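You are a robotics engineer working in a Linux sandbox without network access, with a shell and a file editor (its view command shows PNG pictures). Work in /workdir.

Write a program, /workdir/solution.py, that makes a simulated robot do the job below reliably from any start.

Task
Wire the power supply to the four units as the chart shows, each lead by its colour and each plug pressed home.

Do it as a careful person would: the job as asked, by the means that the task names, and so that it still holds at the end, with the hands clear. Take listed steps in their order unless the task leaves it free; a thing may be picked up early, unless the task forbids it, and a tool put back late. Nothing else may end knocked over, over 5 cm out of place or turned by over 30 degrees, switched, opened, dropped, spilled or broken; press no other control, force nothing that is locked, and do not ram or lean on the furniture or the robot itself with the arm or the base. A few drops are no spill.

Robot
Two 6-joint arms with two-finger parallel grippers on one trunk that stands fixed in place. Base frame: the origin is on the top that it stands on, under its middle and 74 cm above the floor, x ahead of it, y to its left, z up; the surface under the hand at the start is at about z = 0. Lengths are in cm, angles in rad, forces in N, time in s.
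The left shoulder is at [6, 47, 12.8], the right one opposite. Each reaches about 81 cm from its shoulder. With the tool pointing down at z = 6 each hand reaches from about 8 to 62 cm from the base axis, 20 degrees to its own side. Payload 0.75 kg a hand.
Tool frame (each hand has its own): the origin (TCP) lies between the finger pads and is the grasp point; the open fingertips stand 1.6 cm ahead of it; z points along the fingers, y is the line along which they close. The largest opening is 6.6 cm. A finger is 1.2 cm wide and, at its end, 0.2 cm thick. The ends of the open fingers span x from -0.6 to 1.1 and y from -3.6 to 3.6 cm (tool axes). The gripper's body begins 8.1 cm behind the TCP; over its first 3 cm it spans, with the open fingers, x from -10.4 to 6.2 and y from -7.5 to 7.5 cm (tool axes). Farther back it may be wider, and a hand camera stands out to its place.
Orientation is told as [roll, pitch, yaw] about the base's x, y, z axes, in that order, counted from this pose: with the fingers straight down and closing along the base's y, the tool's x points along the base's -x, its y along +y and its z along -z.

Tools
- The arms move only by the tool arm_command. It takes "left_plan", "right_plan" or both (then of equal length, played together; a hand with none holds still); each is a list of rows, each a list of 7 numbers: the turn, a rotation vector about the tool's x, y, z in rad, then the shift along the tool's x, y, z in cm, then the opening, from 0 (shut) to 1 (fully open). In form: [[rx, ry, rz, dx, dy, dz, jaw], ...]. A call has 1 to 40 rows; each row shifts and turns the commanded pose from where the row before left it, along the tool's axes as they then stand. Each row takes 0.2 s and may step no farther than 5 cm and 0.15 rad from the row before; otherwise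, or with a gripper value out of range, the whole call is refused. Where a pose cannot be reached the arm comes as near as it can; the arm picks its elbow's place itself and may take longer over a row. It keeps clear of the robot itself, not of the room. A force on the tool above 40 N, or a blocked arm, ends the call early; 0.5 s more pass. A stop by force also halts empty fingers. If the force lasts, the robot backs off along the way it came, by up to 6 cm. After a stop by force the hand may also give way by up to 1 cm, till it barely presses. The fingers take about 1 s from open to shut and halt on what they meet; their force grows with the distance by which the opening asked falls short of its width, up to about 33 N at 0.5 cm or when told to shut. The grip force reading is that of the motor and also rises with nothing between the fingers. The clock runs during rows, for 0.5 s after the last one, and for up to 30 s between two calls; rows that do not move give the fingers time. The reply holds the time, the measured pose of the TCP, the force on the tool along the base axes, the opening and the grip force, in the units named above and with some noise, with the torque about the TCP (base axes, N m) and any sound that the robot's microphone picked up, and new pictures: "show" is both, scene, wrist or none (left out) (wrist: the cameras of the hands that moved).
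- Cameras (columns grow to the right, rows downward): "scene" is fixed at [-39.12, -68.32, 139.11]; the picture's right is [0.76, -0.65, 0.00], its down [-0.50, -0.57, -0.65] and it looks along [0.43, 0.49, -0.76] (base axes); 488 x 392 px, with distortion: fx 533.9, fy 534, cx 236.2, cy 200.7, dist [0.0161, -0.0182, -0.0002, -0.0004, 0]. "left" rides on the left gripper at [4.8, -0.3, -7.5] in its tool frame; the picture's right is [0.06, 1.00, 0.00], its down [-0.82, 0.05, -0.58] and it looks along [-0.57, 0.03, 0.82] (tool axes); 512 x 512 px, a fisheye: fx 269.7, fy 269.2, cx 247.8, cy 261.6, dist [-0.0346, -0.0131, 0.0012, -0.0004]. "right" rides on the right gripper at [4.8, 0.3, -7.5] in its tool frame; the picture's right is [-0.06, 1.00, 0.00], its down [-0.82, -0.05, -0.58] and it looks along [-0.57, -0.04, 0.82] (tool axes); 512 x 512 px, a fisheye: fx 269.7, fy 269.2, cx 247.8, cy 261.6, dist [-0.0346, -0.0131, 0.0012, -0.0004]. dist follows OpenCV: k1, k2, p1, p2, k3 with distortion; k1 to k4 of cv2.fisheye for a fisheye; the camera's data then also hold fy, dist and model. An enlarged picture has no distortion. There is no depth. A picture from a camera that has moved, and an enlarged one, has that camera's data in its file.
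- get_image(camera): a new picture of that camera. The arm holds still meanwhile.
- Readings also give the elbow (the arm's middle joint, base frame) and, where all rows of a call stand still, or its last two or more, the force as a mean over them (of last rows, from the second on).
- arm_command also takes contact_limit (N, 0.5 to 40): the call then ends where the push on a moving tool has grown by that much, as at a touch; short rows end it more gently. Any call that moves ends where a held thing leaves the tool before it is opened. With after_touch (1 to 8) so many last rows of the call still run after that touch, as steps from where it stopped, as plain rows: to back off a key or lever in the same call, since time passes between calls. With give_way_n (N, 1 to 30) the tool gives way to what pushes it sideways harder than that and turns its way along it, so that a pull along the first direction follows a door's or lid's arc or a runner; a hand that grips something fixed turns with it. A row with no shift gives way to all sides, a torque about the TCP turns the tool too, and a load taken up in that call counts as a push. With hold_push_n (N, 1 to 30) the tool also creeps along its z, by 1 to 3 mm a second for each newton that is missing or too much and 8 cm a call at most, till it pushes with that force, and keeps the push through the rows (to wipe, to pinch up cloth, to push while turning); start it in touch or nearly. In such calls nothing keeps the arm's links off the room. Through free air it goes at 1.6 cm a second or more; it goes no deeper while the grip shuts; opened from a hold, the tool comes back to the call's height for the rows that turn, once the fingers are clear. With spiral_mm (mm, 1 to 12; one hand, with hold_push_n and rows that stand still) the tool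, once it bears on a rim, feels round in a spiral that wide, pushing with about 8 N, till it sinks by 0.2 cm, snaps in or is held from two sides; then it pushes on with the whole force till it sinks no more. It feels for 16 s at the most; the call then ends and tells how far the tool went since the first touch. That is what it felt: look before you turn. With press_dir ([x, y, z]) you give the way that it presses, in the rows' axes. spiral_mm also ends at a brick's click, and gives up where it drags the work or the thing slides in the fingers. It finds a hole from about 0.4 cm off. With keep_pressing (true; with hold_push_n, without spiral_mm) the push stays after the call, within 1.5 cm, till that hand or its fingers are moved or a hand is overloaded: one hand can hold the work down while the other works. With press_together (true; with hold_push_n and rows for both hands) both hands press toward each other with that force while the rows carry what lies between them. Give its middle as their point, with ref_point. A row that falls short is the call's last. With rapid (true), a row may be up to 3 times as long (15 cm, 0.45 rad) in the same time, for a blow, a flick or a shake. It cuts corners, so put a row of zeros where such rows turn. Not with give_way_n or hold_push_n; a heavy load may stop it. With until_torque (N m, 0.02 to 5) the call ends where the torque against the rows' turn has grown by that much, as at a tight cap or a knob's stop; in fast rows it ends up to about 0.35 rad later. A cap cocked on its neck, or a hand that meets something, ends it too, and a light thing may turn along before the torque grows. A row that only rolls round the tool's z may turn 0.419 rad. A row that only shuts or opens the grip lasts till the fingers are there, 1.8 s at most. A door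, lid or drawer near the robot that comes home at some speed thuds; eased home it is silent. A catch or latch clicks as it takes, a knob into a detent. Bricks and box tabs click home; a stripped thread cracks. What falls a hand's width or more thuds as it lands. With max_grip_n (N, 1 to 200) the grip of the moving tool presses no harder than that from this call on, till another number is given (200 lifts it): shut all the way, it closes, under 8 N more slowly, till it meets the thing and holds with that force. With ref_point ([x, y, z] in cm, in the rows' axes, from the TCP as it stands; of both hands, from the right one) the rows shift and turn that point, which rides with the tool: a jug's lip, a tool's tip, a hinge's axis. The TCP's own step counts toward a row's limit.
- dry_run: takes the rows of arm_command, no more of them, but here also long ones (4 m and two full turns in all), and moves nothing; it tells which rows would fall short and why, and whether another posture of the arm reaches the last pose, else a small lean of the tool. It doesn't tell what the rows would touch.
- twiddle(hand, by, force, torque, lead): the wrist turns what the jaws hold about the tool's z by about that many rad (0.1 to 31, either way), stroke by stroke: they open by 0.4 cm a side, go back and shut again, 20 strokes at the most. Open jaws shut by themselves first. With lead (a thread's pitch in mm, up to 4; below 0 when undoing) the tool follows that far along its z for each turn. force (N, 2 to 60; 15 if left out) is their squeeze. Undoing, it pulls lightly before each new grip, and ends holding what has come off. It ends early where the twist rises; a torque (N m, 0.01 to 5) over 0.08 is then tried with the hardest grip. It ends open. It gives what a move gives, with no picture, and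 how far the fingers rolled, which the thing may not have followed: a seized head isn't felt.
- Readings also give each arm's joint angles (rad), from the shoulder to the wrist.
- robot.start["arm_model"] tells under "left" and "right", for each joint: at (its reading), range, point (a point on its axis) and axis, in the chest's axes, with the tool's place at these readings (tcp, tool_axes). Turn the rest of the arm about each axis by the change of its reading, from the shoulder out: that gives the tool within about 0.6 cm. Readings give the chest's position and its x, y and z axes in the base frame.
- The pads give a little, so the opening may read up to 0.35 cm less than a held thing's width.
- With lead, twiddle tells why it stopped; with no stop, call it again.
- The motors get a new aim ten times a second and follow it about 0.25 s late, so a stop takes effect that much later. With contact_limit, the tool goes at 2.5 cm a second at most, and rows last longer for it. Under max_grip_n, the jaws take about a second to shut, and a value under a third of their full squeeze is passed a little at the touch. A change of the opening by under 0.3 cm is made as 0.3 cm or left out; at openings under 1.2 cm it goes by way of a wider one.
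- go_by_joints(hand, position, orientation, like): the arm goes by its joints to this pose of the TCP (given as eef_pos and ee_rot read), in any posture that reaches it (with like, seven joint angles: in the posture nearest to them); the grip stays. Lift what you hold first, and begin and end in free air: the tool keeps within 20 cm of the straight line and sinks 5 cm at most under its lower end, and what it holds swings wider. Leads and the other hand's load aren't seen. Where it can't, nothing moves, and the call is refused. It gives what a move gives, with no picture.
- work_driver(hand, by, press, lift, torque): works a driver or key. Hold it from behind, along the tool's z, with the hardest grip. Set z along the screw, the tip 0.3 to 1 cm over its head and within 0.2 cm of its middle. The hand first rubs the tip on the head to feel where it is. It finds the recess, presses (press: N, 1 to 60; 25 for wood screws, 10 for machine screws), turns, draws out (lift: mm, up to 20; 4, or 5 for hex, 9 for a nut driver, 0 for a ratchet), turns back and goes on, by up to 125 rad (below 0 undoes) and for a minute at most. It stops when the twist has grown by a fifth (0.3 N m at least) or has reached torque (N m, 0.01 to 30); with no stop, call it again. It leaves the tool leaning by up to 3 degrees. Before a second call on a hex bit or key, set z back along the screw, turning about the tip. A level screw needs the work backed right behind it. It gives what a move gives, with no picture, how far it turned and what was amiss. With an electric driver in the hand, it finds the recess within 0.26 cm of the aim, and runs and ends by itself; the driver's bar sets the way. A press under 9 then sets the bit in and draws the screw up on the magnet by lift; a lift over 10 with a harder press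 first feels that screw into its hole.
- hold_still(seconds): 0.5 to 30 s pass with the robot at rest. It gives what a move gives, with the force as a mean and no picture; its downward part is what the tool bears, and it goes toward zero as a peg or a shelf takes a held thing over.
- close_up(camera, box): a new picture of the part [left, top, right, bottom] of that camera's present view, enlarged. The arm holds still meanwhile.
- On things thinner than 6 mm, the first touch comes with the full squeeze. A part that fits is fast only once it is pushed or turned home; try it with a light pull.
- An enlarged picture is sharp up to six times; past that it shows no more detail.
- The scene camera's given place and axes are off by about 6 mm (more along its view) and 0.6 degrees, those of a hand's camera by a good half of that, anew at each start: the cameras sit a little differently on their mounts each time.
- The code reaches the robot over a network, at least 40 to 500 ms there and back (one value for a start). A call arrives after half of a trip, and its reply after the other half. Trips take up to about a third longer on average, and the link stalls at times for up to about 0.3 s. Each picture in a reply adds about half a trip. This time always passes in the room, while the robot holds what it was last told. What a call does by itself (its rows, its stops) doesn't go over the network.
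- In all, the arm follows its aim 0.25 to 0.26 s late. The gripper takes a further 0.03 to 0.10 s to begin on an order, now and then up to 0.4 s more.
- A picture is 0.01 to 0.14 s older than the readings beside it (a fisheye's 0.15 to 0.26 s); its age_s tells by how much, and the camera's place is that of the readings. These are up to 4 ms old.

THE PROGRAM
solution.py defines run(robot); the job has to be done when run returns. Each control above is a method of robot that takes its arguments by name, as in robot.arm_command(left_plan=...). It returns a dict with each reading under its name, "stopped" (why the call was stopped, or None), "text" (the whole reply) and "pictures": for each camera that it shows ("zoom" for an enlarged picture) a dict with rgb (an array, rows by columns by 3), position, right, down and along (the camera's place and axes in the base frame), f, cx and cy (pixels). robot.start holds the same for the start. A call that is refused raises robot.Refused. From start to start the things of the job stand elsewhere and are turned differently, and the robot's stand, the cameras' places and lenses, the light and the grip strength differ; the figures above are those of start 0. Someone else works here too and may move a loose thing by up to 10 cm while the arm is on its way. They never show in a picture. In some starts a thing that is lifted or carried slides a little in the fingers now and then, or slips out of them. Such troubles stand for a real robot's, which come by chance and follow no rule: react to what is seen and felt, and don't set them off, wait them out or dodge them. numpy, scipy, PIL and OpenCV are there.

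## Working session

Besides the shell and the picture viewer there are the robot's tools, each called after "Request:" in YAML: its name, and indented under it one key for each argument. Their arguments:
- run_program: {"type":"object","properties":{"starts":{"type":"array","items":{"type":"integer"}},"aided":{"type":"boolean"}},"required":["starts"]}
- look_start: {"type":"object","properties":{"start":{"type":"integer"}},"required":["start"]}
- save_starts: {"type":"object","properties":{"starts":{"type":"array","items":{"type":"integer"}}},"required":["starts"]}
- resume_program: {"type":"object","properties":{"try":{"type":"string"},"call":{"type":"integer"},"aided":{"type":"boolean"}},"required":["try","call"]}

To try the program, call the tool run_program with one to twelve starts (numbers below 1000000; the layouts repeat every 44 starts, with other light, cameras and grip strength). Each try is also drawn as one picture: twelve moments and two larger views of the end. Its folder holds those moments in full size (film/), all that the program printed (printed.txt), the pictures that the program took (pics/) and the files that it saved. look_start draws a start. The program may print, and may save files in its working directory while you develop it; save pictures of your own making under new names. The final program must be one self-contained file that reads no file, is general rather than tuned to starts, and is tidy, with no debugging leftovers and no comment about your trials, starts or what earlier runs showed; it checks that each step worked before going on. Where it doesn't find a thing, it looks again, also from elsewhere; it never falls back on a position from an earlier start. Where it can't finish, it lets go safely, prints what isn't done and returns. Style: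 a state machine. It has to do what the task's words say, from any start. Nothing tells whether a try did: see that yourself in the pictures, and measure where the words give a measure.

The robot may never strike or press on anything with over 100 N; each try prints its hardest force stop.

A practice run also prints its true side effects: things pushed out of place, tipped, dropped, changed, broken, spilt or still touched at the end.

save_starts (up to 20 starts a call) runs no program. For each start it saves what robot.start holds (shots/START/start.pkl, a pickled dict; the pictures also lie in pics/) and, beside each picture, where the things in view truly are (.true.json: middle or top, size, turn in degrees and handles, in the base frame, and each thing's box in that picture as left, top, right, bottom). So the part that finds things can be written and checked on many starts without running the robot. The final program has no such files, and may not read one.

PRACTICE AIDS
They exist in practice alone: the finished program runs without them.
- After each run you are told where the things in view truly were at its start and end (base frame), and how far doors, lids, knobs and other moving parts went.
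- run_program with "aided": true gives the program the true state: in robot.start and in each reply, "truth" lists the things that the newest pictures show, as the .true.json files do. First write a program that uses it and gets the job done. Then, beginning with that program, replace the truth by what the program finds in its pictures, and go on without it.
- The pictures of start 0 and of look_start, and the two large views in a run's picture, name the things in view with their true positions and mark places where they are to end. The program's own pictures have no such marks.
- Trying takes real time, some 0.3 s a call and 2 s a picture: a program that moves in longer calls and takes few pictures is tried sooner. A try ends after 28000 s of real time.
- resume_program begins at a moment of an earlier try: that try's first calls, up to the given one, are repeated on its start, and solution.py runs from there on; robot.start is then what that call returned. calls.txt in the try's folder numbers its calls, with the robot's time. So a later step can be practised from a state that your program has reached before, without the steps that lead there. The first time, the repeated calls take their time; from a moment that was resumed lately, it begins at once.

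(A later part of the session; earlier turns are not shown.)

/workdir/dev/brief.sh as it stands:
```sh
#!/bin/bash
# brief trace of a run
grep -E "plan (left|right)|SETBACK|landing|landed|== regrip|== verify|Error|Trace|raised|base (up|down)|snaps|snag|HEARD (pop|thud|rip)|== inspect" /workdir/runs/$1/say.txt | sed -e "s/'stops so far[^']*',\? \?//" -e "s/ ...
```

```bash
cd /workdir && for s in 7 1 2 8 11 12; do echo "#### $s"; dev/brief.sh 027_start$s 130 | grep -v -E "base (up|down)|raised"; done
```

```text
#### 7
[40] plan left 90 cost 17.4 yellow [13.94 29.89 0.67] [37.42 40.86 0.64] LIFT right [ 9.9 -8.54 4.77]
[72] !! SETBACK relay the left arm has no free way []
[96] plan left 58 cost 10.3 yellow [13.48 30.52 0.96] HEATER 
[113] landing [19.01 -5.58 0.64] cs -111 bearing -110
[114] landed TRUE [21.2, -6.1, 1.8] y-74 t42 [25.4, 10.4, 10.0] y-39 t2
[137] plan left 52 cost 4.1 yellow [21.62 -5.81 1.15] C 
[156] !! SETBACK carry the left arm fell short []
[160] !! SETBACK relay the left arm was stopped ['stopped in row 18 (left hand): the force on the tool passed its limit at 43 N  m
[164] !! SETBACK relay the left arm was stopped ['stopped in row 4 (left hand): the force on the tool passed its limit at 45 N  me
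[165] !! SETBACK recover the left arm was stopped ['stopped in row 4 (left hand): the force on the tool passed its limit at 52 N  
[166] !! SETBACK recover the left arm was stopped ['stopped in row 4 (left hand): the force on the tool passed its limit at 48 N  
[167] !! SETBACK recover the left arm was stopped ['stopped in row 4 (left hand): the force on the tool passed its limit at 48 N  
[168] !! SETBACK recover the left arm was stopped ['stopped in row 4 (left hand): the force on the tool passed its limit at 64 N  
[169] !! SETBACK recover the left arm was stopped ['stopped in row 4 (left hand): the force on the tool passed its limit at 49 N  
[170] !! SETBACK recover the left arm was stopped ['stopped in row 4 (left hand): the force on the tool passed its limit at 60 N  
[171] !! SETBACK recover the left arm was stopped ['stopped in row 4 (left hand): the force on the tool passed its limit at 54 N  
[172] !! SETBACK recover the left arm was stopped ['stopped in row 4 (left hand): the force on the tool passed its limit at 49 N  
[173] !! SETBACK recover the left arm was stopped ['stopped in row 4 (left hand): the force on the tool passed its limit at 62 N  
[174] !! SETBACK recover the left arm was stopped ['stopped in row 4 (left hand): the force on the tool passed its limit at 59 N  
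[175] !! SETBACK recover the left arm was stopped ['stopped in row 4 (left hand): the force on the tool passed its limit at 55 N  
[176] !! SETBACK recover the left arm was stopped ['stopped in row 4 (left hand): the force on the tool passed its limit at 49 N  
[177] !! SETBACK recover the left arm was stopped ['stopped in row 4 (left hand): the force on the tool passed its limit at 49 N  
[178] !! SETBACK recover the left arm was stopped ['stopped in row 4 (left hand): the force on the tool passed its limit at 56 N  
[179] !! SETBACK recover the left arm was stopped ['stopped in row 4 (left hand): the force on the tool passed its limit at 56 N  
[180] !! SETBACK recover the left arm was stopped ['stopped in row 4 (left hand): the force on the tool passed its limit at 49 N  
[181] !! SETBACK recover the left arm was stopped ['stopped in row 4 (left hand): the force on the tool passed its limit at 50 N  
[182] !! SETBACK recover the left arm was stopped ['stopped in row 4 (left hand): the force on the tool passed its limit at 62 N  
[183] !! SETBACK recover the left arm was stopped ['stopped in row 4 (left hand): the force on the tool passed its limit at 48 N  
[184] !! SETBACK recover the left arm was stopped ['stopped in row 4 (left hand): the force on the tool passed its limit at 49 N  
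[185] !! SETBACK recover the left arm was stopped ['stopped in row 4 (left hand): the force on the tool passed its limit at 49 N  
[186] !! SETBACK recover the left arm was stopped ['stopped in row 4 (left hand): the force on the tool passed its limit at 59 N  
[187] !! SETBACK recover the left arm was stopped ['stopped in row 4 (left hand): the force on the tool passed its limit at 49 N  
[188] !! SETBACK recover the left arm was stopped ['stopped in row 4 (left hand): the force on the tool passed its limit at 65 N  
[189] !! SETBACK recover the left arm was stopped ['stopped in row 4 (left hand): the force on the tool passed its limit at 61 N  
[190] !! SETBACK recover the left arm was stopped ['stopped in row 4 (left hand): the force on the tool passed its limit at 52 N  
[191] !! SETBACK recover the left arm was stopped ['stopped in row 4 (left hand): the force on the tool passed its limit at 49 N  
[192] !! SETBACK recover the left arm was stopped ['stopped in row 4 (left hand): the force on the tool passed its limit at 48 N  
[193] !! SETBACK recover the left arm was stopped ['stopped in row 4 (left hand): the force on the tool passed its limit at 63 N  
[194] !! SETBACK recover the left arm was stopped ['stopped in row 4 (left hand): the force on the tool passed its limit at 53 N  
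[195] !! SETBACK recover the left arm was stopped ['stopped in row 4 (left hand): the force on the tool passed its limit at 48 N  
[196] !! SETBACK recover the left arm was stopped ['stopped in row 4 (left hand): the force on the tool passed its limit at 65 N  
[197] !! SETBACK recover the left arm was stopped ['stopped in row 4 (left hand): the force on the tool passed its limit at 57 N  
[198] !! SETBACK recover the left arm was stopped ['stopped in row 4 (left hand): the force on the tool passed its limit at 54 N  
[199] !! SETBACK recover the left arm was stopped ['stopped in row 2 (left hand): the force on the tool passed its limit at 62 N  
[200] !! SETBACK recover the left arm was stopped ['stopped in row 2 (left hand): the force on the tool passed its limit at 50 N  
[201] !! SETBACK finish the left arm was stopped ['stopped in row 4 (left hand): the force on the tool passed its limit at 65 N  m
[201] wall 1147
#### 1
[44] plan left 52 cost 6.9 yellow [20.72 38.7 0.73] HEATER 
[58] landing [12.47 8.93 0.64] cs -150 bearing 160
[59] landed TRUE [28.0, 3.6, 9.7] y-66 t6 [11.1, 8.0, 1.1] y58 t65
[81] plan left 52 cost 3.3 yellow [11.67 7.57 1.09] C 
[117] plan left 64 cost 8.3 blue [12.18 31.04 0.64] PUMP 
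[131] landing [32.47 38.72 0.64] cs 20 bearing 70
[132] landed TRUE [26.0, 23.4, 9.9] y110 t3 [28.2, 36.7, 0.7] y-92 t90
[154] plan left -105 cost 6.6 blue [29.08 36.35 0.65] [31.29 40.13 0.64] 
[175] plan left -90 cost 6.0 blue [31.27 39.86 0.5 ] [31.29 40.13 0.64] 
[199] plan left 58 cost 8.1 blue [30.97 39.36 0.78] B 
[238] plan right 90 cost 6.2 green [ 28.65 -17.07 0.66] [ 13.37 -12.81 0.64] 
[259] plan right 44 cost 12.0 green [ 13.7 -22.54 0.55] D 
[273] landing [ 46.31 -10.83 0.64] cs 30 bearing -60
[274] landed TRUE [51.2, -11.9, 1.0] y-152 t74 [37.4, 4.3, 10.3] y113 t2
[296] plan right 58 cost 7.5 green [ 50.94 -12.63 1.37] BRUSH 
[332] plan right -105 cost 7.0 red [33.93 -7.9 0.85] [ 20.7 -12.77 0.64] 
[356] plan right 52 cost 15.2 red [ 21.16 -12.33 0.69] LAMP 
[370] landing [30.83 -6.99 0.64] cs 19 bearing -80
[371] landed TRUE [35.2, -10.3, 1.1] y174 t67 [27.4, 9.8, 10.4] y109 t1
[394] plan right -90 cost 8.0 red [ 37.07 -11.61 1.14] [33.07 -9.5 0.64] 
[415] plan left 52 cost 7.5 red [ 35.22 -11.47 1.33] A 
[453] == verify red t=744 wall=2633
[457] == verify red t=749 wall=2646
[458] wall 2657
#### 2
[40] plan right 90 cost 4.6 red [20.37 2.74 0.65] [ 7.5 -16.44 0.64] LIFT left [-9.9 -7.9 5. ]
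[77] !! SETBACK raise_base the base does not lift []
[97] plan right -90 cost 4.5 red [20.43 2.48 0.71] [ 7.3 -16.4 0.64] LIFT left [-9.9 -7.9 5. ]
[148] plan right 52 cost 5.7 red [ 7.57 -16.38 0.71] LAMP 
[162] landing [15.79 12.11 0.64] cs 110 bearing 170
[163] landed TRUE [32.4, 8.9, 10.2] y-148 t4 [13.3, 15.0, 1.1] y75 t65
[188] plan left 58 cost 4.3 red [13.11 14.55 0.92] A 
[224] plan left 52 cost 9.6 yellow [21.38 32.29 0.69] HEATER 
[238] landing [16.43 8.34 0.64] cs -150 bearing 160
[239] landed TRUE [32.8, 2.6, 9.7] y-54 t4 [17.1, 6.2, 1.2] y56 t63
[264] plan left 52 cost 4.7 yellow [16.9 6.02 1.04] C 
[310] plan left 52 cost 7.5 blue [22.86 40.83 0.78] PUMP 
[324] landing [41.93 36.99 0.64] cs 9 bearing 60
[325] landed TRUE [44.0, 35.6, 1.5] y-10 t53 [34.0, 22.2, 10.0] y105 t1
[347] plan left 58 cost 6.0 blue [43.71 35.49 1.05] B 
[384] plan right -90 cost 6.1 green [ 23.09 -11.85 0.69] [ 8.49 -12.65 0.64] 
[408] plan right 52 cost 13.0 green [14.53 -0.95 0.66] D 
[423] landing [ 30.9 -11.01 0.64] cs 119 bearing -130
[424] landed TRUE [42.4, 2.1, 10.2] y-148 t1 [38.8, -6.0, 1.4] y-172 t58
[446] plan right 58 cost 7.4 green [38.48 -6.01 1.6 ] BRUSH 
[476] == verify green t=801 wall=2732
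[481] == verify green t=812 wall=2756
[482] wall 2764
#### 8
[38] plan left 90 cost 13.2 yellow [ 8.28 25.46 0.66] [32.32 40.95 0.64] LIFT right [ 9.9 -7.9 5. ]
[89] plan left 52 cost 8.8 yellow [32.72 40.86 2.39] HEATER 
[107] landing [ 9.69 14.26 0.64] cs -160 bearing 140
[108] landed TRUE [10.9, 9.0, 0.7] y-132 t90 [23.0, 3.3, 9.9] y-38 t4
[129] plan left 58 cost 5.7 yellow [11.49 8.92 0.97] C 
[174] plan left 64 cost 10.2 blue [27.08 42.23 0.78] PUMP 
[191] landing [26.34 39.08 0.64] cs 19 bearing 70
[192] landed TRUE [26.2, 38.0, 1.5] y76 t52 [20.8, 23.1, 10.1] y96 t5
[223] plan left 58 cost 3.6 blue [25.71 38.24 1.06] B 
[251] !! SETBACK pick the blue plug keeps moving away []
[255] HEARD thud
[258] plan left 44 cost 6.2 blue [25.27 28.8 1.6 ] B 
[294] plan right 44 cost 10.3 green [ 18.51 -15.64 0.67] D 
[308] landing [42.86 -8.66 0.64] cs 30 bearing -50
[309] landed TRUE [49.3, -8.1, 1.0] y-133 t70 [31.9, 4.0, 10.4] y117 t1
[333] plan right -70 cost 31.0 green [49.42 -7.74 0.45] [ 27.3 -12.99 0.64] 
[363] plan left 58 cost 9.6 green [ 30.89 -16.34 0.42] BRUSH 
[401] plan right 90 cost 6.7 red [10.01 -8.04 0.66] [ 8.81 -18.56 0.64] 
[422] plan left 44 cost 13.4 red [ 8.99 -18.63 0.65] A 
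[437] landing [29.88 41.07 0.64] cs -10 bearing 90
[438] landed TRUE [36.6, 35.0, 1.1] y0 t65 [30.0, 24.0, 10.2] y74 t1
[470] plan left 52 cost 27.8 red [36.67 35.09 0.77] [ 9.86 24.13 0.64] overhang 13.3 
[478] !! SETBACK pinch_cord the fingers did not close on the red cord alone []
[492] !! SETBACK plan_tug the red lead is out of the hands' reach []
[502] plan left 90 cost 22.4 red [36.53 35.23 0.8 ] [29.85 44.17 0.64] overhang 3.3 
[521] plan left 58 cost 7.1 red [29.67 38.35 0.84] LAMP 
[553] == verify red t=872 wall=3099
[557] == verify red t=878 wall=3112
[558] wall 3118
#### 11
[32] plan left 105 cost 5.9 yellow [36.38 29.77 0.35] [28.66 40.73 0.64] 
[53] plan left 52 cost 7.4 yellow [28.93 40.58 0.61] HEATER 
[67] landing [12.19 9.74 0.64] cs -151 bearing 140
[68] landed TRUE [24.7, -1.5, 10.0] y-67 t3 [10.4, 5.3, 1.0] y46 t71
[89] plan right -70 cost 29.5 yellow [10.6 5.13 0.27] [11.08 12.94 0.64] 
[112] plan left 58 cost 3.2 yellow [13.54 9.06 0.81] C 
[147] plan left 52 cost 6.2 blue [11.18 27.76 0.61] PUMP 
[161] landing [34.09 33.33 0.64] cs 9 bearing 60
[162] landed TRUE [35.3, 30.6, 1.7] y7 t45 [25.5, 18.1, 10.1] y83 t2
[220] plan left 52 cost 2.8 blue [35.48 30.49 0.53] B 
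[241] !! SETBACK pick the blue plug is not where it was []
[252] plan left 52 cost 3.3 blue [23.44 31.68 0.91] B 
[280] !! SETBACK pick the blue plug keeps moving away []
[288] plan left 52 cost 4.9 blue [19.18 29.65 0.83] B 
[362] plan right -70 cost 6.1 green [ 27.36 -24.41 0.48] [ 12.48 -20.66 0.64] 
[383] plan right 52 cost 11.9 green [ 12.7 -20.32 0.56] D 
[397] landing [ 28.74 -17.41 0.64] cs 130 bearing -110
[398] landed TRUE [26.0, -11.8, 1.5] y143 t61 [34.3, -1.8, 10.1] y-146 t1
[458] plan left 52 cost 5.8 green [ 26.34 -11.74 1.41] BRUSH 
[512] plan right 90 cost 6.1 red [ 20.44 -12.09 0.79] [ 7.58 -17.18 0.64] 
[545] plan left 52 cost 12.6 red [ 7.6 -17.2 0.69] A 
[560] landing [45.81 31.23 0.64] cs -21 bearing 50
[561] landed TRUE [43.8, 27.6, 1.1] y-10 t65 [34.7, 17.9, 10.1] y68 t1
[619] plan left -105 cost 8.8 red [43.8 27.46 0.46] [22.21 30.92 0.64] 
[640] plan left 105 cost 7.9 red [25.86 26.78 0.7 ] [22.17 30.97 0.64] 
[661] plan left 105 cost 8.1 red [24.24 29.4 0.44] [22.15 31.01 0.64] 
[682] plan left 105 cost 7.9 red [23.44 30. 0.5 ] [22.14 31.01 0.64] 
[703] wall 3408
#### 12
[34] plan left 52 cost 6.8 yellow [22.16 37.88 0.57] HEATER 
[48] landing [11.15 13.16 0.64] cs -160 bearing 150
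[49] landed TRUE [25.7, 4.9, 9.8] y-67 t3 [10.5, 11.6, 1.2] y48 t64
[70] plan left 52 cost 3.4 yellow [10.78 11.35 1.23] C 
[137] plan left 52 cost 5.5 blue [35.49 47.99 0.76] PUMP 
[151] landing [34.4 39.24 0.64] cs 10 bearing 60
[152] landed TRUE [26.1, 24.6, 10.0] y100 t2 [38.2, 40.8, 1.1] y-27 t66
[175] plan left 52 cost 4.6 blue [37.61 40.72 1. ] B 
[212] plan right -90 cost 6.2 green [ 32.19 -18.38 0.58] [ 17.23 -14.71 0.64] 
[236] plan right 52 cost 13.7 green [ 18.36 -14.62 1.19] D 
[250] landing [ 26.76 -10.04 0.64] cs 119 bearing -120
[251] landed TRUE [33.7, -1.7, 1.3] y-6 t60 [35.3, 4.6, 10.1] y-150 t1
[277] plan right 58 cost 9.5 green [33.83 -1.7 1.35] BRUSH 
[294] !! SETBACK insert the green plug has turned too far in the fingers ['head pan, tilt: [0.215, 1.152]']
[306] plan left 58 cost 8.4 green [28.18 17.28 5.5 ] BRUSH 
[343] plan left 58 cost 11.6 red [14.56 0.09 0.69] A 
[363] landing [48.26 35.35 0.64] cs -50 bearing 40
[364] landed TRUE [35.6, 24.6, 10.0] y42 t1 [52.5, 36.6, 0.9] y-46 t78
[389] == inspect red t=510 wall=1975
[391] == regrip red t=510 wall=1979
[420] plan left 58 cost 10.6 red [52.28 36.72 0.48] LAMP 
[490] == verify red t=610 wall=2600
[494] == verify red t=616 wall=2611
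[495] wall 2615
```

```bash
cd /workdir && wc -l src/*.py && cat build.sh && cat src/80_job.py
```

```text
   100 src/10_geometry.py
   128 src/20_view.py
   181 src/30_base.py
    58 src/35_chart.py
   282 src/40_plug.py
    67 src/45_cord.py
    60 src/50_kinematics.py
    71 src/55_calibration.py
   137 src/60_room.py
   295 src/65_planner.py
   213 src/67_tactics.py
   201 src/70_arm.py
   115 src/75_cell.py
   715 src/80_job.py
  2623 total
#!/bin/bash
# build.sh [python lines]  -> traced dev build;  build.sh final -> clean build
cd /workdir
if [ "$1" = final ]; then cat src/*.py > solution.py; else cat src/*.py dev/hook.py dev/trace.py > solution.py; for l in "$@"; do echo "$l" >> solution.py; done; fi
python -m pyflakes solution.py 2>/dev/null | head; python -c "import ast;ast.parse(open('solution.py').read())"


# ---------------------------------------------------------------- the job

class State(Enum):
    FIND_BASE = auto()
    CALIBRATE = auto()
    READ_CHART = auto()
    SURVEY = auto()
    CHOOSE_LEAD = auto()
    FIND_PLUGS = auto()
    CHECK_CORD = auto()
    MAKE_PLAN = auto()
    PLAN_TUG = auto()
    PICK = auto()
    PINCH_CORD = auto()
    RAISE_BASE = auto()
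    RELAY = auto()
    LOWER_BASE = auto()
    CARRY = auto()
    INSERT = auto()
    PRESS = auto()
    RELEASE = auto()
    INSPECT = auto()
    REGRIP = auto()
    VERIFY = auto()
    RECOVER = auto()
    FINISH = auto()


LOW_HOVER, ENTRY_DEPTH, HOME_GAP = 1.5, 0.22, 0.17
TOUCH_FORCE, ENTRY_FORCE, PRESS_FORCE, MOST_FORCE = 10.0, 13.0, 23.0, 32.0
ROUNDS_PER_LEAD, ROUNDS_PER_SOCKET, MOST_SETBACKS = 16, 4, 40

# Where the pin feels for the hole: along the fingers and across them, from the place aimed at.
PECKS = ((0, 0), (0.28, 0), (-0.28, 0), (0, 0.22), (0, -0.22), (0.55, 0), (-0.55, 0))
# A plug that leans jams, so one that sticks is rocked by these steps along the fingers under a growing push.
ROCKING = (0.0, 0.4, -0.8, 1.1, -1.4, 0.7)


def backed(pose, distance):
    return pose.shifted(-distance * pose.R[:, 2])


def outward(side):
    return np.array([1.0, 1.0 if side == "left" else -1.0, 1.0])


class Job:
    """The state machine. Each state's method checks its own work and returns the next state."""

    def __init__(self, robot):
        self.cell = Cell(robot)
        self.room, self.calibration = self.cell.room, self.cell.calibration
        self.arm = self.wiring = self.colour = self.tactics = self.plan = None
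        self.number = self.seat = self.mouth = self.hold_on_base = None
        self.unhooked, self.failed_grasps = set(), []
        self.unchecked, self.snapped, self.confirmed, self.verified = [], set(), set(), False
        self.base_found, self.calibrated, self.surveyed = False, set(), False
        self.hints = {colour: [] for colour in HUES}
        self.rounds = Counter()

    def run(self):
        state = State.FIND_BASE
        while state is not None:
            try:
                state = getattr(self, state.name.lower())()
            except (Setback, self.cell.robot.Refused) as setback:
                print(f"{state.name}: {setback}")
                self.rounds["setbacks"] += 1
                fallback = State.RECOVER if self.rounds["setbacks"] < MOST_SETBACKS else State.FINISH
                state = None if state is State.FINISH else fallback

    # ------------------------------------------------------------ helpers

    def _park(self, arm):
        pose = Pose(tool_axes(0.0), outward(arm.side) * [30.0, 44.0, 30.0])
        if norm(arm.tool().p - pose.p) > 3:
            arm.travel(pose, FULL_OPENING)

    def _use(self, side):
        """Hands the work to that arm, with the other one out of its way."""
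        if self.arm is not self.cell.arms[side]:
            self._park(self.cell.arms[side].other)
            self.arm = self.cell.arms[side]
        return self.arm

    def _nearest_arm(self, point):
        def distance(arm):
            return norm((point - arm.kinematics.shoulder)[:2]) - (10 if arm is self.arm else 0)

        return self._use(min(self.cell.arms.values(), key=distance).side)

    def _finder(self, views, colour=None):
        return PlugFinder(views, colour or self.colour, self.calibration.base())

    def _open_sockets(self, colour):
        return [number for number in self.wiring[colour] if number not in self.room.seated]

    def _plausible(self, plug, views):
        """Rules out the chart's dots and lines, and what floats in the air unless it is very plain to see."""
        sight_lines = np.linspace([view.pose.p for view in views], plug.centre, 30)
        resting = plug.centre[2] < 3.2 or plug.score > 0.8 and self.room.to_base(plug.centre) < 2.5
        return plug.score > 0.7 and self.room.to_chart(sight_lines).min() > 0.4 \
            and (resting or plug.score > 0.88 and self.room.to_base(plug.centre) < 10)

    def _doubt(self, number):
        self.confirmed.discard(number)
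        self.unchecked += [] if number in self.unchecked else [number]

    def _note_plugs(self, views):
        """Brings the room's plugs up to date with the views; returns the loose ones that they show, by colour."""
        room, shown = self.room, {}
        for colour, sockets in self.wiring.items():
            finder = self._finder(views, colour)
            found = [plug for plug in finder.search() if self._plausible(plug, views)] \
                if self._open_sockets(colour) else []
            for number in sockets:
                within = 3.5 if number in room.seated else 1.2
                standing = [plug for plug in found if norm(plug.centre - room.home(number).at(-0.3)) < within]
                found = [plug for plug in found if plug not in standing]
                if standing and number not in room.seated:
                    room.seated[number] = colour
                    self._doubt(number)
            wanted = len(self._open_sockets(colour))
            shown[colour] = found[:wanted]
            kept = [plug for plug in room.loose[colour] if not finder.would_show(plug)]
            if colour != self.colour:
                found = [plug for plug in found if all(norm(plug.centre - old.centre) > 2.5 for old in kept)]
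            kept = [plug for plug in kept if all(norm(plug.centre - new.centre) > 2.5 for new in found)]
            known = found + kept if colour == self.colour else sorted(found + kept, key=lambda plug: -plug.score)
            room.loose[colour] = known[:wanted]
        return shown

    # ------------------------------------------------------------ getting to know the place

    def find_base(self):
        arms = self.cell.arms.values()
        self.base_found = self.rounds["setbacks"] == 0 and any(
            self.cell.find_base(arm, self.cell.first_picture(arm)) for arm in arms)
        for place, arm in itertools.product(([24.0, 24.0, 30.0], [32.0, 12.0, 28.0]), arms):
            if not self.base_found:
                start = arm.tool()
                arm.nudge(UP * max(0.0, place[2] - start.p[2]), stride=3.0)
                arm.glide([Pose(tool_axes(0.0), outward(arm.side) * place)], FULL_OPENING)
                self.base_found = self.cell.find_base(arm, self.cell.picture(arm))
        return State.CALIBRATE if self.base_found else State.FINISH

    def calibrate(self):
        """Sights the base from the most telling poses till each camera's place on its hand is known."""
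        for side in ("right", "left"):
            arm, sightings = self._use(side), 0
            for _ in range(7):
                if side in self.calibrated:
                    break
                targets = self.calibration.base()([[x, 0.0, TOP] for x in (0.0, -7.0 * outward(side)[1])])
                viewpoints = [pair for target in targets
                              for pair in self.cell.viewpoints(arm, target, 21.0, pitches=(35, 0, -35))]
                view = self.cell.visit(arm, [(0.3 * cost + 3 * np.log(self.calibration.doubt(side, pose)), pose)
                                             for cost, pose in viewpoints])
                sightings += view is not None and view.marks > 0
                if sightings >= 3 and self.calibration.doubt(side) < 0.13 or sightings >= 5:
                    self.calibrated.add(side)
            if sightings >= 3:
                self.calibrated.add(side)
            if side not in self.calibrated:
                raise Setback(f"the {side} camera does not make out the base")
        return State.READ_CHART

    def read_chart(self):
        arm, views = self._use("left"), []
        for x, distance in ((0, 34), (10, 30), (-10, 30), (18, 28), (-16, 28), (5, 40)):
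            target = self.calibration.base()([x, 21.0, 11.0])
            facing = self.calibration.base().R[:, 1]
            viewpoints = self.cell.viewpoints(arm, target, distance, pitches=(-20, -35))
            view = self.cell.visit(arm, [(cost + 6 * angle_between(pose.R[:2, 2], facing[:2]), pose)
                                         for cost, pose in viewpoints])
            views += [] if view is None else [view]
            chart = find_chart(views)
            if chart is not None and wiring_of(chart[1]) is not None:
                self.room.chart, self.wiring = chart[0], wiring_of(chart[1])
                return State.SURVEY
        raise Setback("the chart cannot be read")

    def survey(self):
        for x in (24.0, -26.0):
            target = self.calibration.base()([x, -8.0, 0.0])
            self._note_plugs(self.cell.look_round(self._nearest_arm(target), target, 32.0))
        self.surveyed = True
        return State.CHOOSE_LEAD

    # ------------------------------------------------------------ one plug after another

    def _may_be_hooked(self, colour):
        """Whether the lead lies so that its cord could run round one of the base's feet, and would tear if pulled."""
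        plugs = self.room.loose[colour]
        if colour in self.unhooked or len(self._open_sockets(colour)) < 2:
            return False
        return len(plugs) < 2 or self.room.foot_within(cord_between(*plugs), 3.5) is not None

    def choose_lead(self):
        """Hooked leads are freed first. Then come those of the inner supply sockets, the hardest to get at later."""
        if self.cell.heard.pop("pop", 0):
            for number in self.room.seated:
                self._doubt(number)
        if self.unchecked:
            return State.INSPECT
        waiting = [colour for colour in HUES if self._open_sockets(colour) and self.rounds[colour] < ROUNDS_PER_LEAD]
        if not waiting:
            return State.VERIFY

        def rank(colour):
            x = SOCKETS[self.wiring[colour][0], 0]
            return self.rounds[colour] // 8, colour in self.unhooked, len(self._open_sockets(colour)), abs(x), -x

        self.unhooked.update(colour for colour in HUES if not self._may_be_hooked(colour))
        self.colour = min(waiting, key=rank)
        self.rounds[self.colour] += 1
        self.verified = False
        return State.FIND_PLUGS

    def find_plugs(self):
        known = self.room.loose[self.colour]
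        places = ([np.mean([plug.centre for plug in known], axis=0)] if known else []) + self.hints[self.colour]
        sweep = self.calibration.base()([(x, y, 0.0) for x in (0, -20, 20, -36, 34) for y in (-14, 4)])
        for number in set(self.wiring[self.colour]) & set(self.room.seated):
            sweep = self.room.socket(number) * [1, 1, 0] + np.vstack([TOP * UP, 15 * level(np.arange(6) * np.pi / 3)])
        if places:
            sweep = sweep[np.argsort(norm(sweep - places[0], axis=1))]
        for target in places + list(sweep):
            for _ in range(2):
                shown = self._note_plugs(self.cell.look_round(self._nearest_arm(target), target, 22.0))[self.colour]
                if self.unchecked:
                    return State.INSPECT
                if not shown:
                    break
                middle = np.mean([plug.centre for plug in shown], axis=0)
                if norm(middle - target) > 10:
                    target = middle
                elif self._may_be_hooked(self.colour):
                    return State.CHECK_CORD
                else:
                    just_freed = self.plan is not None and self.plan.lift is not None
                    return State.MAKE_PLAN if just_freed or self.colour in self.unhooked else State.CHOOSE_LEAD
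        raise Setback(f"no loose {self.colour} plug is to be seen")

    def _trace_cord(self):
        """For each loose plug of the lead, the cord's run from it, which points are seen twice and which lie apart."""
        room, colour = self.room, self.colour
        target = np.mean([plug.at(RELIEF_END - 4) for plug in room.loose[colour]], axis=0)
        views = self.cell.look_round(self._nearest_arm(target), target, 24.0, count=3)
        if not self._note_plugs(views)[colour]:
            raise Setback(f"the {colour} plug is not where it was")
        tracer = CordTracer(views, colour, self.calibration.base())
        for plug in room.loose[colour]:
            run, sightings = tracer.trace(plug, room.twin(colour, plug))
            yield plug, run, sightings > 1, tracer.solitary(run)

    def _misses_near(self, plan, within_turn):
        offsets = [plan.grasp.pose.offset_to(pose) for pose in self.failed_grasps]
        return sum(norm(offset[:3]) < 2.0 and norm(offset[3:]) < within_turn for offset in offsets)

    def _adopt(self, plans):
        """Takes the cheapest plan, shunning grasps that have failed; returns whether there is one."""
        plans = [plan for plan in plans if self._misses_near(plan, np.pi) < 3]
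        self.plan = min(plans, key=lambda plan: plan.cost + 4 * self._misses_near(plan, 0.4), default=None)
        return self.plan is not None

    def check_cord(self):
        """Follows the cord and, if it runs round a foot under the base's plate, plans how to free it."""
        room, colour = self.room, self.colour
        _, run, sure, _ = next(self._trace_cord())
        if sure.mean() < 0.35 and len(room.loose[colour]) == 2:
            run = cord_between(*room.loose[colour])
        foot = room.foot_within(run, 1.6)
        if foot is None or room.under_plate(run).sum() < 4:
            self.unhooked.add(colour)
            return State.CHOOSE_LEAD
        self.tactics = Tactics(room, colour, self.wiring[colour], foot)
        if not self._adopt(self.tactics.freeing_plans()):
            raise Setback(f"the {colour} cord is caught behind a foot of the base")
        return State.PICK

    def make_plan(self):
        """A plug that is awkward to seat as it lies is first laid down afresh, the less readily the more often."""
        self.tactics = Tactics(self.room, self.colour, self.wiring[self.colour])
        plans = self.tactics.direct_plans()
        if not self._adopt(plans) or self.plan.cost > 12 + 6 * self.rounds["relays"]:
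            plans += [plan._replace(cost=plan.cost + 20 * (plan.cost > RELAY_COST + 2))
                      for plan in self.tactics.relay_plans()]
        return State.PICK if self._adopt(plans) else State.PLAN_TUG
< truncated lines 313-423 >
..._on_base = helper.tool()
        if not helper.holds(5.2, 6.0):
            raise Setback("the fingers did not close on the unit")
        start = self.hold_on_base.p
        way = (base @ lift.tilt)(base.local(start)) - start
        helper.lean(-14.0, np.zeros(6))
        for _ in range(14):
            risen = helper.tool().p[2] - start[2]
            if not helper.holds(5.2) or helper.push() < -MOST_FORCE:
                break
            if risen > way[2] - 0.15:
                return State.RELAY
            if risen < 0.15:
                helper.lean(-3.0, np.zeros(6))
            else:
                helper.nudge(way / way[2] * min(0.6 * (way[2] - risen) + 0.1, 0.5), stride=0.3)
        raise Setback("the base does not lift")

    def lower_base(self):
        helper = self.arm.other
        if helper.holds():
            helper.glide([self.hold_on_base], stride=0.4)
        if helper.tool().p[2] < self.hold_on_base.p[2] + 4:
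            helper.relax()
            helper.grip(UNIT_OPENING)
            helper.nudge(APPROACH * UP, stride=2.0)
        self.hold_on_base = None
        self._park(helper)
        return State.FIND_PLUGS

    def _check_hold(self):
        if not self.arm.holds_plug():
            raise Setback(f"the {self.colour} plug has slipped in the fingers")

    def _anchor(self):
        """Where the held plug's cord ends, if that is known."""
        return next((twin.at(RELIEF_END) for twin in self.room.plugs(self.colour)), None)

    def relay(self):
        """Lays the held plug down on the planned spot."""
        arm, spot, overhang = self.arm, self.plan.spot, self.plan.overhang
        turned = turn(UP * heading_of(spot.axis)) @ lying_grasp(grasp_angle(arm.held))[0].R
        pose = seating_pose(arm.held, spot, turned)
        arm.travel(pose.shifted((3.0 + overhang) * UP + 0.5 * overhang * spot.axis), anchor=self._anchor(), stride=2.5)
        for gap in (1.0, 0.15):
            arm.steer(pose.shifted(gap * UP), 0.9)
        self.room.loose[self.colour].append(spot)
        self.rounds["relays"] += self.hold_on_base is None
        arm.let_go()
        return State.CHOOSE_LEAD if self.hold_on_base is None else State.LOWER_BASE

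    def carry(self):
        """Takes the plug over its socket. A first plug goes high, and its twin is let down on a chosen spot."""
        arm = self.arm
        for _, self.seat, descent, twin in self.tactics.deliveries(arm.side, arm.tool(), arm.held, self.number)[:12:2]:
            hover = self.seat.shifted(HOVER * UP)
            if descent is not None:
                self.room.loose[self.colour] = []
            way = arm.way_to(hover, anchor=self._anchor()) if descent is None \
                else arm.way_to(descent[0], heights=(HANG_HEIGHT, HANG_HEIGHT + 7))
            if way is not None:
                break
        else:
            raise Setback(f"the {self.colour} plug cannot be seated as it is held")
        if descent is None:
            arm.travel(hover, stride=2.5, way=way)
        else:
            self.hints[self.colour].insert(0, twin.centre)
            arm.travel(descent[0], stride=3.0, rest=5, way=way)
            self._check_hold()
            self.room.loose[self.colour] = [twin]
            arm.glide(descent[1:2], stride=1.0)
            arm.glide(descent[2:] + [hover], stride=1.8)
        self._check_hold()
        self.cell.heard.pop("snap", 0)
        return State.INSERT

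    # ------------------------------------------------------------ seating a plug

    def _over(self, place, gap):
        """The tool's pose with the held plug upright and its pin's tip that far above place."""
        return seating_pose(self.arm.held, Plug(place + (PIN_TIP + gap) * UP, -UP), self.seat.R)

    def _take_sight(self):
        """Looks how the plug sits in the fingers and where the socket's mouth is by the arm's own reckoning.

        Returns how far the pin is from where it was thought to be."""
        arm = self.arm
        view = self.cell.look(arm)
        self.mouth = arm.reckoning(view)(self.room.socket(self.number))
        to_view = arm.reckoning(view).inverse() @ arm.tool()
        guess = arm.held.moved(to_view)
        finder = self._finder([self.cell.close_up(arm, view, guess.at(0.2), 2.8)])
        seen = finder.held(guess, to_view)
        if seen is None:
            return np.inf
        arm.held = seen.moved(to_view.inverse())
        return norm(seen.tip - guess.tip)

    def _take_aim(self):
        """Comes down to hover over the socket, till two looks in a row agree on the pin."""
        arm = self.arm
        self._take_sight()
        for _ in range(3):
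            if not arm.planner.allows(self._over(self.mouth, -HOME_DEPTH), arm.opening()):
                raise Setback(f"the {self.colour} plug has turned too far in the fingers")
            arm.steer(self._over(self.mouth, LOW_HOVER), stride=2.0)
            self._check_hold()
            if self._take_sight() < 0.35:
                return

    def _peck(self, place):
        """Lowers the pin onto place, steering as it goes; returns the height at which a light push leaves its tip."""
        arm, over = self.arm, self._over(place, 0.0)
        for gap in (0.7, 0.4, 0.25, 0.25, 0.2, 0.2):
            off = arm.tool().offset_to(over.shifted(gap * UP))
            miss = arm.plug().tip - place
            if miss[2] < 0.45 and norm(miss[:2]) < 0.09:
                break
            arm.nudge(0.75 * (gap * UP - miss), 0.75 * off[3:] * (gap > 0.3))
        arm.bear_down(over, ENTRY_FORCE, over.p[2] - 2 * ENTRY_DEPTH)
        return arm.plug().tip[2]

    def insert(self):
        arm, felt = self.arm, []
        self.rounds["aims"] += 1
        if self.rounds["aims"] > 3:
            raise Setback(f"the {self.colour} plug does not go into socket {SOCKET_NAMES[self.number]}")
        self._take_aim()
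        closing = self.seat.R[:, 1]
        for ahead, aside in PECKS[:3 if self.rounds["aims"] == 1 else None]:
            place = self.mouth + ahead * np.cross(closing, UP) + aside * closing
            place[2] = max(felt, default=place[2])
            felt.append(self._peck(place))
            if felt[-1] < place[2] - ENTRY_DEPTH or self.cell.heard["snap"]:
                self.mouth = place
                return State.PRESS
            arm.relax()
            arm.nudge(1.0 * UP)
        arm.nudge(2.0 * UP)
        return State.INSERT

    def press(self):
        """Pushes the plug down till it snaps home, has come to a stop or slips in the fingers."""
        arm, over, heard = self.arm, self._over(self.mouth, 0.0), self.cell.heard
        home = over.p[2] - HOME_DEPTH
        try:
            arm.bear_down(over, PRESS_FORCE, home - 0.3)
            for sway in ROCKING:
                if heard["snap"] or arm.tool().p[2] < home - 0.3:
                    break
                arm.lean(np.clip(MOST_FORCE - arm.push(), 0, 3.0), np.r_[sway * cord_side(over.R), 0, 0, 0])
        except Setback as setback:
            print(f"PRESS: {setback}")
        arm.relax()
        if not heard["snap"] and np.isfinite(self._take_sight()) and arm.holds_plug() \
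                and arm.plug().tip[2] > self.mouth[2] - ENTRY_DEPTH:
            arm.nudge(3.0 * UP)
            return State.INSERT
        return State.RELEASE

    def release(self):
        """A plug that was not heard to snap home is to be inspected."""
        self.room.seated[self.number] = self.colour
        self.rounds["relays"] = 0
        self._doubt(self.number)
        if self.cell.heard.pop("snap", 0):
            self.unchecked.remove(self.number)
            self.snapped.add(self.number)
            self.confirmed.add(self.number)
        self.arm.let_go()
        return State.CHOOSE_LEAD

    def _sight_seated(self, view):
        """The plug that stands in the socket as an enlarged picture shows it; None if it shows none."""
        home = self.room.home(self.number)
        finder = self._finder([self.cell.close_up(self.arm, view, home.at(-0.4), 2.8)])
        seen = finder.fit(Guesses([home, Plug(home.at(-0.4), -UP)], np.diag([0.08, 0.08, 0.5]), 0.15, PIN_TIP))
        if seen.score < 0.6:
            return None
        seen = finder.sharpen(seen)
        sight, miss = seen.at(BODY_FRONT) - view.pose.p, home.centre - seen.at(BODY_FRONT)
        shift = sight * (miss[:2] @ sight[:2]) / (sight[:2] @ sight[:2])
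        seen = seen.moved(Pose(p=shift))
        stands = angle_between(seen.axis, -UP) < rad(30) and seen.at(BODY_FRONT)[2] > TOP - 0.6
        return seen if stands and norm((miss - shift)[:2]) < 0.4 and norm(shift) < 1.5 else None

    def _views_of(self, plug):
        """Views that show the plug from the side along with the base's print: from here if that will do, then others."""
        arm, lines = self.arm, []
        camera = arm.tool() @ self.calibration.mount(arm.side)
        line = plug.centre - camera.p
        if norm(line) < 30 and 0.25 < -unit(line)[2] < 0.8 and angle_between(line, camera.R[:, 2]) < rad(40):
            lines.append(line)
            yield self.cell.look(arm)
        for _ in range(3):
            arm = self._nearest_arm(plug.centre)
            view = self.cell.visit(arm, self.cell.viewpoints(arm, plug.centre, 24.0, taken=lines, pitches=(-25, 64)))
            if view is not None:
                lines.append(plug.centre - view.pose.p)
                yield view

    def inspect(self):
        """Looks whether a plug stands in its socket with its shoulder down on the top."""
        number = self.number = min(self.unchecked, key=lambda n: norm(self.room.socket(n) - self.arm.tool().p))
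        self.unchecked.remove(number)
        self.colour = self.room.seated[number]
        gaps = []
        for view in self._views_of(self.room.home(number)):
            plug = self._sight_seated(view) if view.marks else None
            gaps += [] if plug is None else [plug.at(BODY_FRONT)[2] - TOP]
            if gaps and (gaps[-1] < HOME_GAP or number not in self.snapped):
                break
        if not gaps:
            del self.room.seated[number]
            self.snapped.discard(number)
            self.hints[self.colour].insert(0, self.room.socket(number))
        elif gaps[-1] < HOME_GAP and (number in self.snapped or self.rounds[number] > 1):
            self.confirmed.add(number)
        elif self.rounds[number] < ROUNDS_PER_SOCKET:
            self.rounds[number] += 1
            self.verified = False
            self._doubt(number)
            return State.REGRIP
        return State.CHOOSE_LEAD

    def regrip(self):
        """Takes a plug that stands proud by its strain relief, where the fingers cannot slide down it."""
        options = []
        for arm, held in itertools.product(self.cell.arms.values(), map(held_by_relief, SEATING_ANGLES[:4])):
            costs, R, p = arm.planner.seatings(self.number, held)
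            costs += 2 * (arm is not self.arm) + 0.5 * norm(rotvec_of(R @ arm.tool().R.T), axis=1)
            options.append((costs.min(), arm.side, held, Pose(R[costs.argmin()], p[costs.argmin()])))
        cost, side, held, self.seat = min(options, key=by_cost)
        if np.isinf(cost):
            raise Setback(f"the plug in socket {SOCKET_NAMES[self.number]} is out of the hands' reach")
        arm = self._use(side)
        arm.travel(backed(self.seat.shifted(0.5 * UP), APPROACH), PINCH_OPENING)
        for gaps in ((3.0,), (1.2, 0.3, 0.0), (0.0, 0.0)):
            view = self.cell.look(arm)
            plug = self._sight_seated(view)
            if plug is None:
                raise Setback(f"the plug in socket {SOCKET_NAMES[self.number]} is not to be seen")
            self.mouth, relief = arm.reckoning(view)([self.room.socket(self.number), plug.at(RELIEF_GRIP)])
            for gap in gaps:
                arm.steer(backed(Pose(self.seat.R, relief - self.seat.R @ held.at(RELIEF_GRIP)), gap), 0.85)
        arm.grip(0.0)
        if arm.opening() < 0.35:
            raise Setback(f"the fingers missed the plug in socket {SOCKET_NAMES[self.number]}")
        arm.held = Plug(arm.tool().local(relief) * [1, 0, 1] - RELIEF_GRIP * held.axis, held.axis)
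        return State.PRESS

    # ------------------------------------------------------------ ending

    def verify(self):
        """Looks over the finished wiring, and has each plug inspected that does not show where it belongs."""
        if self.verified:
            return State.FINISH
        self.verified = True
        middle = self.calibration.base()(TOP * UP)
        views = self.cell.look_round(self._nearest_arm(middle), middle, 32.0)
        for number, colour in self.room.seated.items():
            body = self.room.home(number).at(np.array([-0.9, 0.0, 0.9]))
            if not any(np.all(view.sample(view.colour_depth(colour), view.pixels(body), -9) > 0) for view in views):
                self._doubt(number)
        return State.CHOOSE_LEAD

    def _clear_hand(self):
        """Lets down what the working hand still holds, and takes the hand away from the work."""
        arm = self.arm
        if arm.held is not None and arm.holds():
            arm.nudge(-arm.planner.drop(arm.tool(), arm.opening(), arm.held) * UP, stride=2.0)
        if arm.tool().p[2] < 12 or arm.jaw == 0:
            arm.let_go()

    def recover(self):
        """Frees the hands, laying down what they hold, and takes up the work where it stands."""
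        arm = self.arm
        if arm is None:
            return State.CALIBRATE if self.base_found else State.FIND_BASE
        if arm.held is not None:
            self.hints[self.colour].insert(0, arm.tool().p * [1, 1, 0])
            self.rounds["rescues"] += 1
            if arm.holds() and self.rounds["rescues"] < 3 and self.plan.lift is None and not self.cell.heard["pop"]:
                arm.relax()
                arm.nudge(3.0 * UP, stride=2.0)
                spot = self.tactics.resting_place(arm.side, arm.plug(), grasp_angle(arm.held), self.plan.overhang)[1]
                self.plan = self.plan._replace(spot=spot)
                if spot is not None:
                    return State.RELAY
        self._clear_hand()
        if self.hold_on_base is not None:
            return State.LOWER_BASE
        if len(self.calibrated) < 2:
            return State.CALIBRATE
        if self.wiring is None:
            return State.READ_CHART
        return State.CHOOSE_LEAD if self.surveyed else State.SURVEY

    def finish(self):
        for number, name in enumerate(SOCKET_NAMES):
            if number not in self.confirmed:
                print(f"Not done: socket {name} has no plug that is seen to be home.")
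        if self.arm is not None and self.arm.jaw == 0:
            self._clear_hand()
        if self.hold_on_base is not None:
            self.lower_base()
        for arm in self.cell.arms.values() if self.base_found else ():
            self._park(arm)
        return None


def run(robot):
    Job(robot).run()
```

```bash
cd /workdir && sed -n 288,412p src/80_job.py
```

```text
        if not self._adopt(plans) or self.plan.cost > 12 + 6 * self.rounds["relays"]:
            plans += [plan._replace(cost=plan.cost + 20 * (plan.cost > RELAY_COST + 2))
                      for plan in self.tactics.relay_plans()]
        return State.PICK if self._adopt(plans) else State.PLAN_TUG

    def plan_tug(self):
        """A plug that the fingers cannot get round is to be moved by its cord."""
        if not self._adopt([plan for plug, run, sure, apart in self._trace_cord()
                            for plan in self.tactics.tugging_plans(plug, run, sure & apart)]):
            self.failed_grasps.clear()
            raise Setback(f"the {self.colour} lead is out of the hands' reach")
        return State.PINCH_CORD

    def _sight_loose(self, plug, enlarged):
        """The plug as the hand's camera now shows it; it may have moved, as the hand pushes its cord."""
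        view, twin = self.cell.picture(self.arm), self.room.twin(self.colour, self.plan.plug)
        finder = self._finder([view]).without(twin)
        seen = finder.fit(Guesses([plug], np.diag([1.0, 1.0, 0.25]), 0.3))
        if seen.score < 0.8:
            seen = max([seen] + [other for other in finder.search() if norm(other.centre - plug.centre) < 7],
                       key=lambda other: other.score - 0.06 * abs(other.centre[2] - plug.centre[2]))
        if enlarged:
            finder = self._finder([self.cell.close_up(self.arm, view, seen.centre, 2.8)]).without(twin)
            seen = finder.sharpen(finder.fit(Guesses([seen], 0.6, 0.2)))
        if seen.score < 0.7 or angle_between(seen.axis, self.plan.plug.axis) > 0.7:
            raise Setback(f"the {self.colour} plug is not where it was")
        return seen.settled(view.pose.p)

    def _adapted(self, grasp, plug):
        """That grasp of the plug as it now lies, at another angle if need be."""
        for change in rad([0, 6, -6, 12, -12, 20, 30]) * np.sign(grasp.angle):
            pose = grasp_pose(plug, grasp.pose.R[:, 1], grasp.angle + change, grasp.opening)
            if self.arm.planner.allows(pose, grasp.opening, self.plan.plug.centre):
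                return grasp._replace(pose=pose, angle=grasp.angle + change)
        raise Setback(f"the {self.colour} plug lies too close to something")

    def _reach_round(self):
        """Steers the open fingers round the planned plug by sight, the more slowly if it moves; returns the plug."""
        arm, plug, grasp = self.arm, self.plan.plug, self.plan.grasp
        gap = APPROACH
        for stage in range(9):
            before, plug = plug, self._sight_loose(plug, enlarged=gap <= 0)
            grasp = self._adapted(grasp, plug)
            off, pressing = grasp.pose.local(arm.tool().p), arm.push() > 2 * TOUCH_FORCE
            slack = 0.3 if stage < 5 and not pressing else 0.45
            enough = 0.34 if self.plan.socket is not None \
                else (1 - 1.5 * slack) * min(bite(plug.moved(grasp.pose.inverse())), 0.65)
            if gap <= 0 and abs(off[0]) < slack and abs(off[1]) < 0.5 \
                    and bite(plug.moved(arm.tool().inverse())) > enough \
                    and norm(grasp.pose.offset_to(arm.tool())[3:]) < 0.4 * slack:
                return plug
            if pressing:
                raise Setback(f"the fingers meet something beside the {self.colour} plug")
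            restless = norm(plug.centre - before.centre) > 0.6 or abs(off[1]) > grasp.opening / 2 - 0.7
            gaps = (3.0,) if stage == 0 else (1.5,) if restless and (stage < 4 or abs(off[1]) > 0.6) \
                else (1.2, 0.3, 0.0) if gap > 2 else (0.3, 0.0) if gap > 0 else (-0.1,)
            for gap in gaps:
                arm.steer(backed(grasp.pose, gap), 1.0 if gap > 1 else 0.8)
                if arm.push() > 2 * TOUCH_FORCE:
                    break
        raise Setback(f"the {self.colour} plug keeps moving away")

    def _take_up(self, held, height):
        """Notes that the planned grasp has come off, and lifts the plug."""
        self.failed_grasps.pop()
        self.arm.held, self.number = held, self.plan.socket
        self.rounds["aims"] = self.rounds["rescues"] = 0
        self.room.loose[self.colour].remove(self.plan.plug)
        self.hints[self.colour] = [self.plan.plug.centre]
        self.arm.nudge(height * UP, stride=2.0)
        if self.cell.heard["pop"]:
            raise Setback(f"another lead has come up with the {self.colour} one")

    def pick(self):
        self.failed_grasps.append(self.plan.grasp.pose)
        arm = self._use(self.plan.side)
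        arm.travel(backed(self.plan.grasp.pose, APPROACH), self.plan.grasp.opening)
        held = self._reach_round().moved(arm.tool().inverse())
        arm.grip(0.0)
        if not arm.holds_plug():
            raise Setback(f"the fingers did not close on the {self.colour} plug alone")
        self._take_up(held, 4.0)
        self._check_hold()
        if self.plan.socket is not None:
            return State.CARRY
        return State.RELAY if self.plan.lift is None else State.RAISE_BASE

    def pinch_cord(self):
        """Takes the cord near the plug, which from then on is taken to stand straight out from the fingers."""
        grasp, overhang = self.plan.grasp, self.plan.overhang
        self.failed_grasps.append(grasp.pose)
        arm = self._use(self.plan.side)
        arm.travel(backed(grasp.pose, APPROACH), grasp.opening)
        goal = arm.reckoning(self.cell.look(arm)) @ grasp.pose
        for gap in (3.0, 1.5, 0.4):
            arm.steer(backed(goal, gap), 0.9)
        arm.bear_down(goal, TOUCH_FORCE, goal.p[2] - 0.1)
        arm.grip(0.0)
        if not arm.holds(thickest=0.7):
            raise Setback(f"the fingers did not close on the {self.colour} cord alone")
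        axis = np.array([np.sin(grasp.angle), 0.0, np.cos(grasp.angle)])
        self._take_up(Plug(UP + overhang * axis, axis), overhang + 4.0)
        return State.RELAY

    def raise_base(self):
        """The other hand takes one of the units and tilts the base, till the foot is clear of the cord."""
        helper, lift = self.arm.other, self.plan.lift
        self.hold_on_base = self.calibration.base() @ lift.grip
        helper.travel(self.hold_on_base.shifted(APPROACH * UP), UNIT_OPENING)
        for gaps in ((2.5,), (1.6, 1.4, 0.5, 0.0)):
            base = helper.reckoning(self.cell.look(helper)) @ self.calibration.base()
            for gap in gaps:
                helper.steer((base @ lift.grip).shifted(gap * UP), 0.9)
        helper.grip(0.0)
        self.hold_on_base = helper.tool()
        if not helper.holds(5.2, 6.0):
            raise Setback("the fingers did not close on the unit")
        start = self.hold_on_base.p
        way = (base @ lift.tilt)(base.local(start)) - start
        helper.lean(-14.0, np.zeros(6))
        for _ in range(14):
            risen = helper.tool().p[2] - start[2]
            if not helper.holds(5.2) or helper.push() < -MOST_FORCE:
                break
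            if risen > way[2] - 0.15:
```

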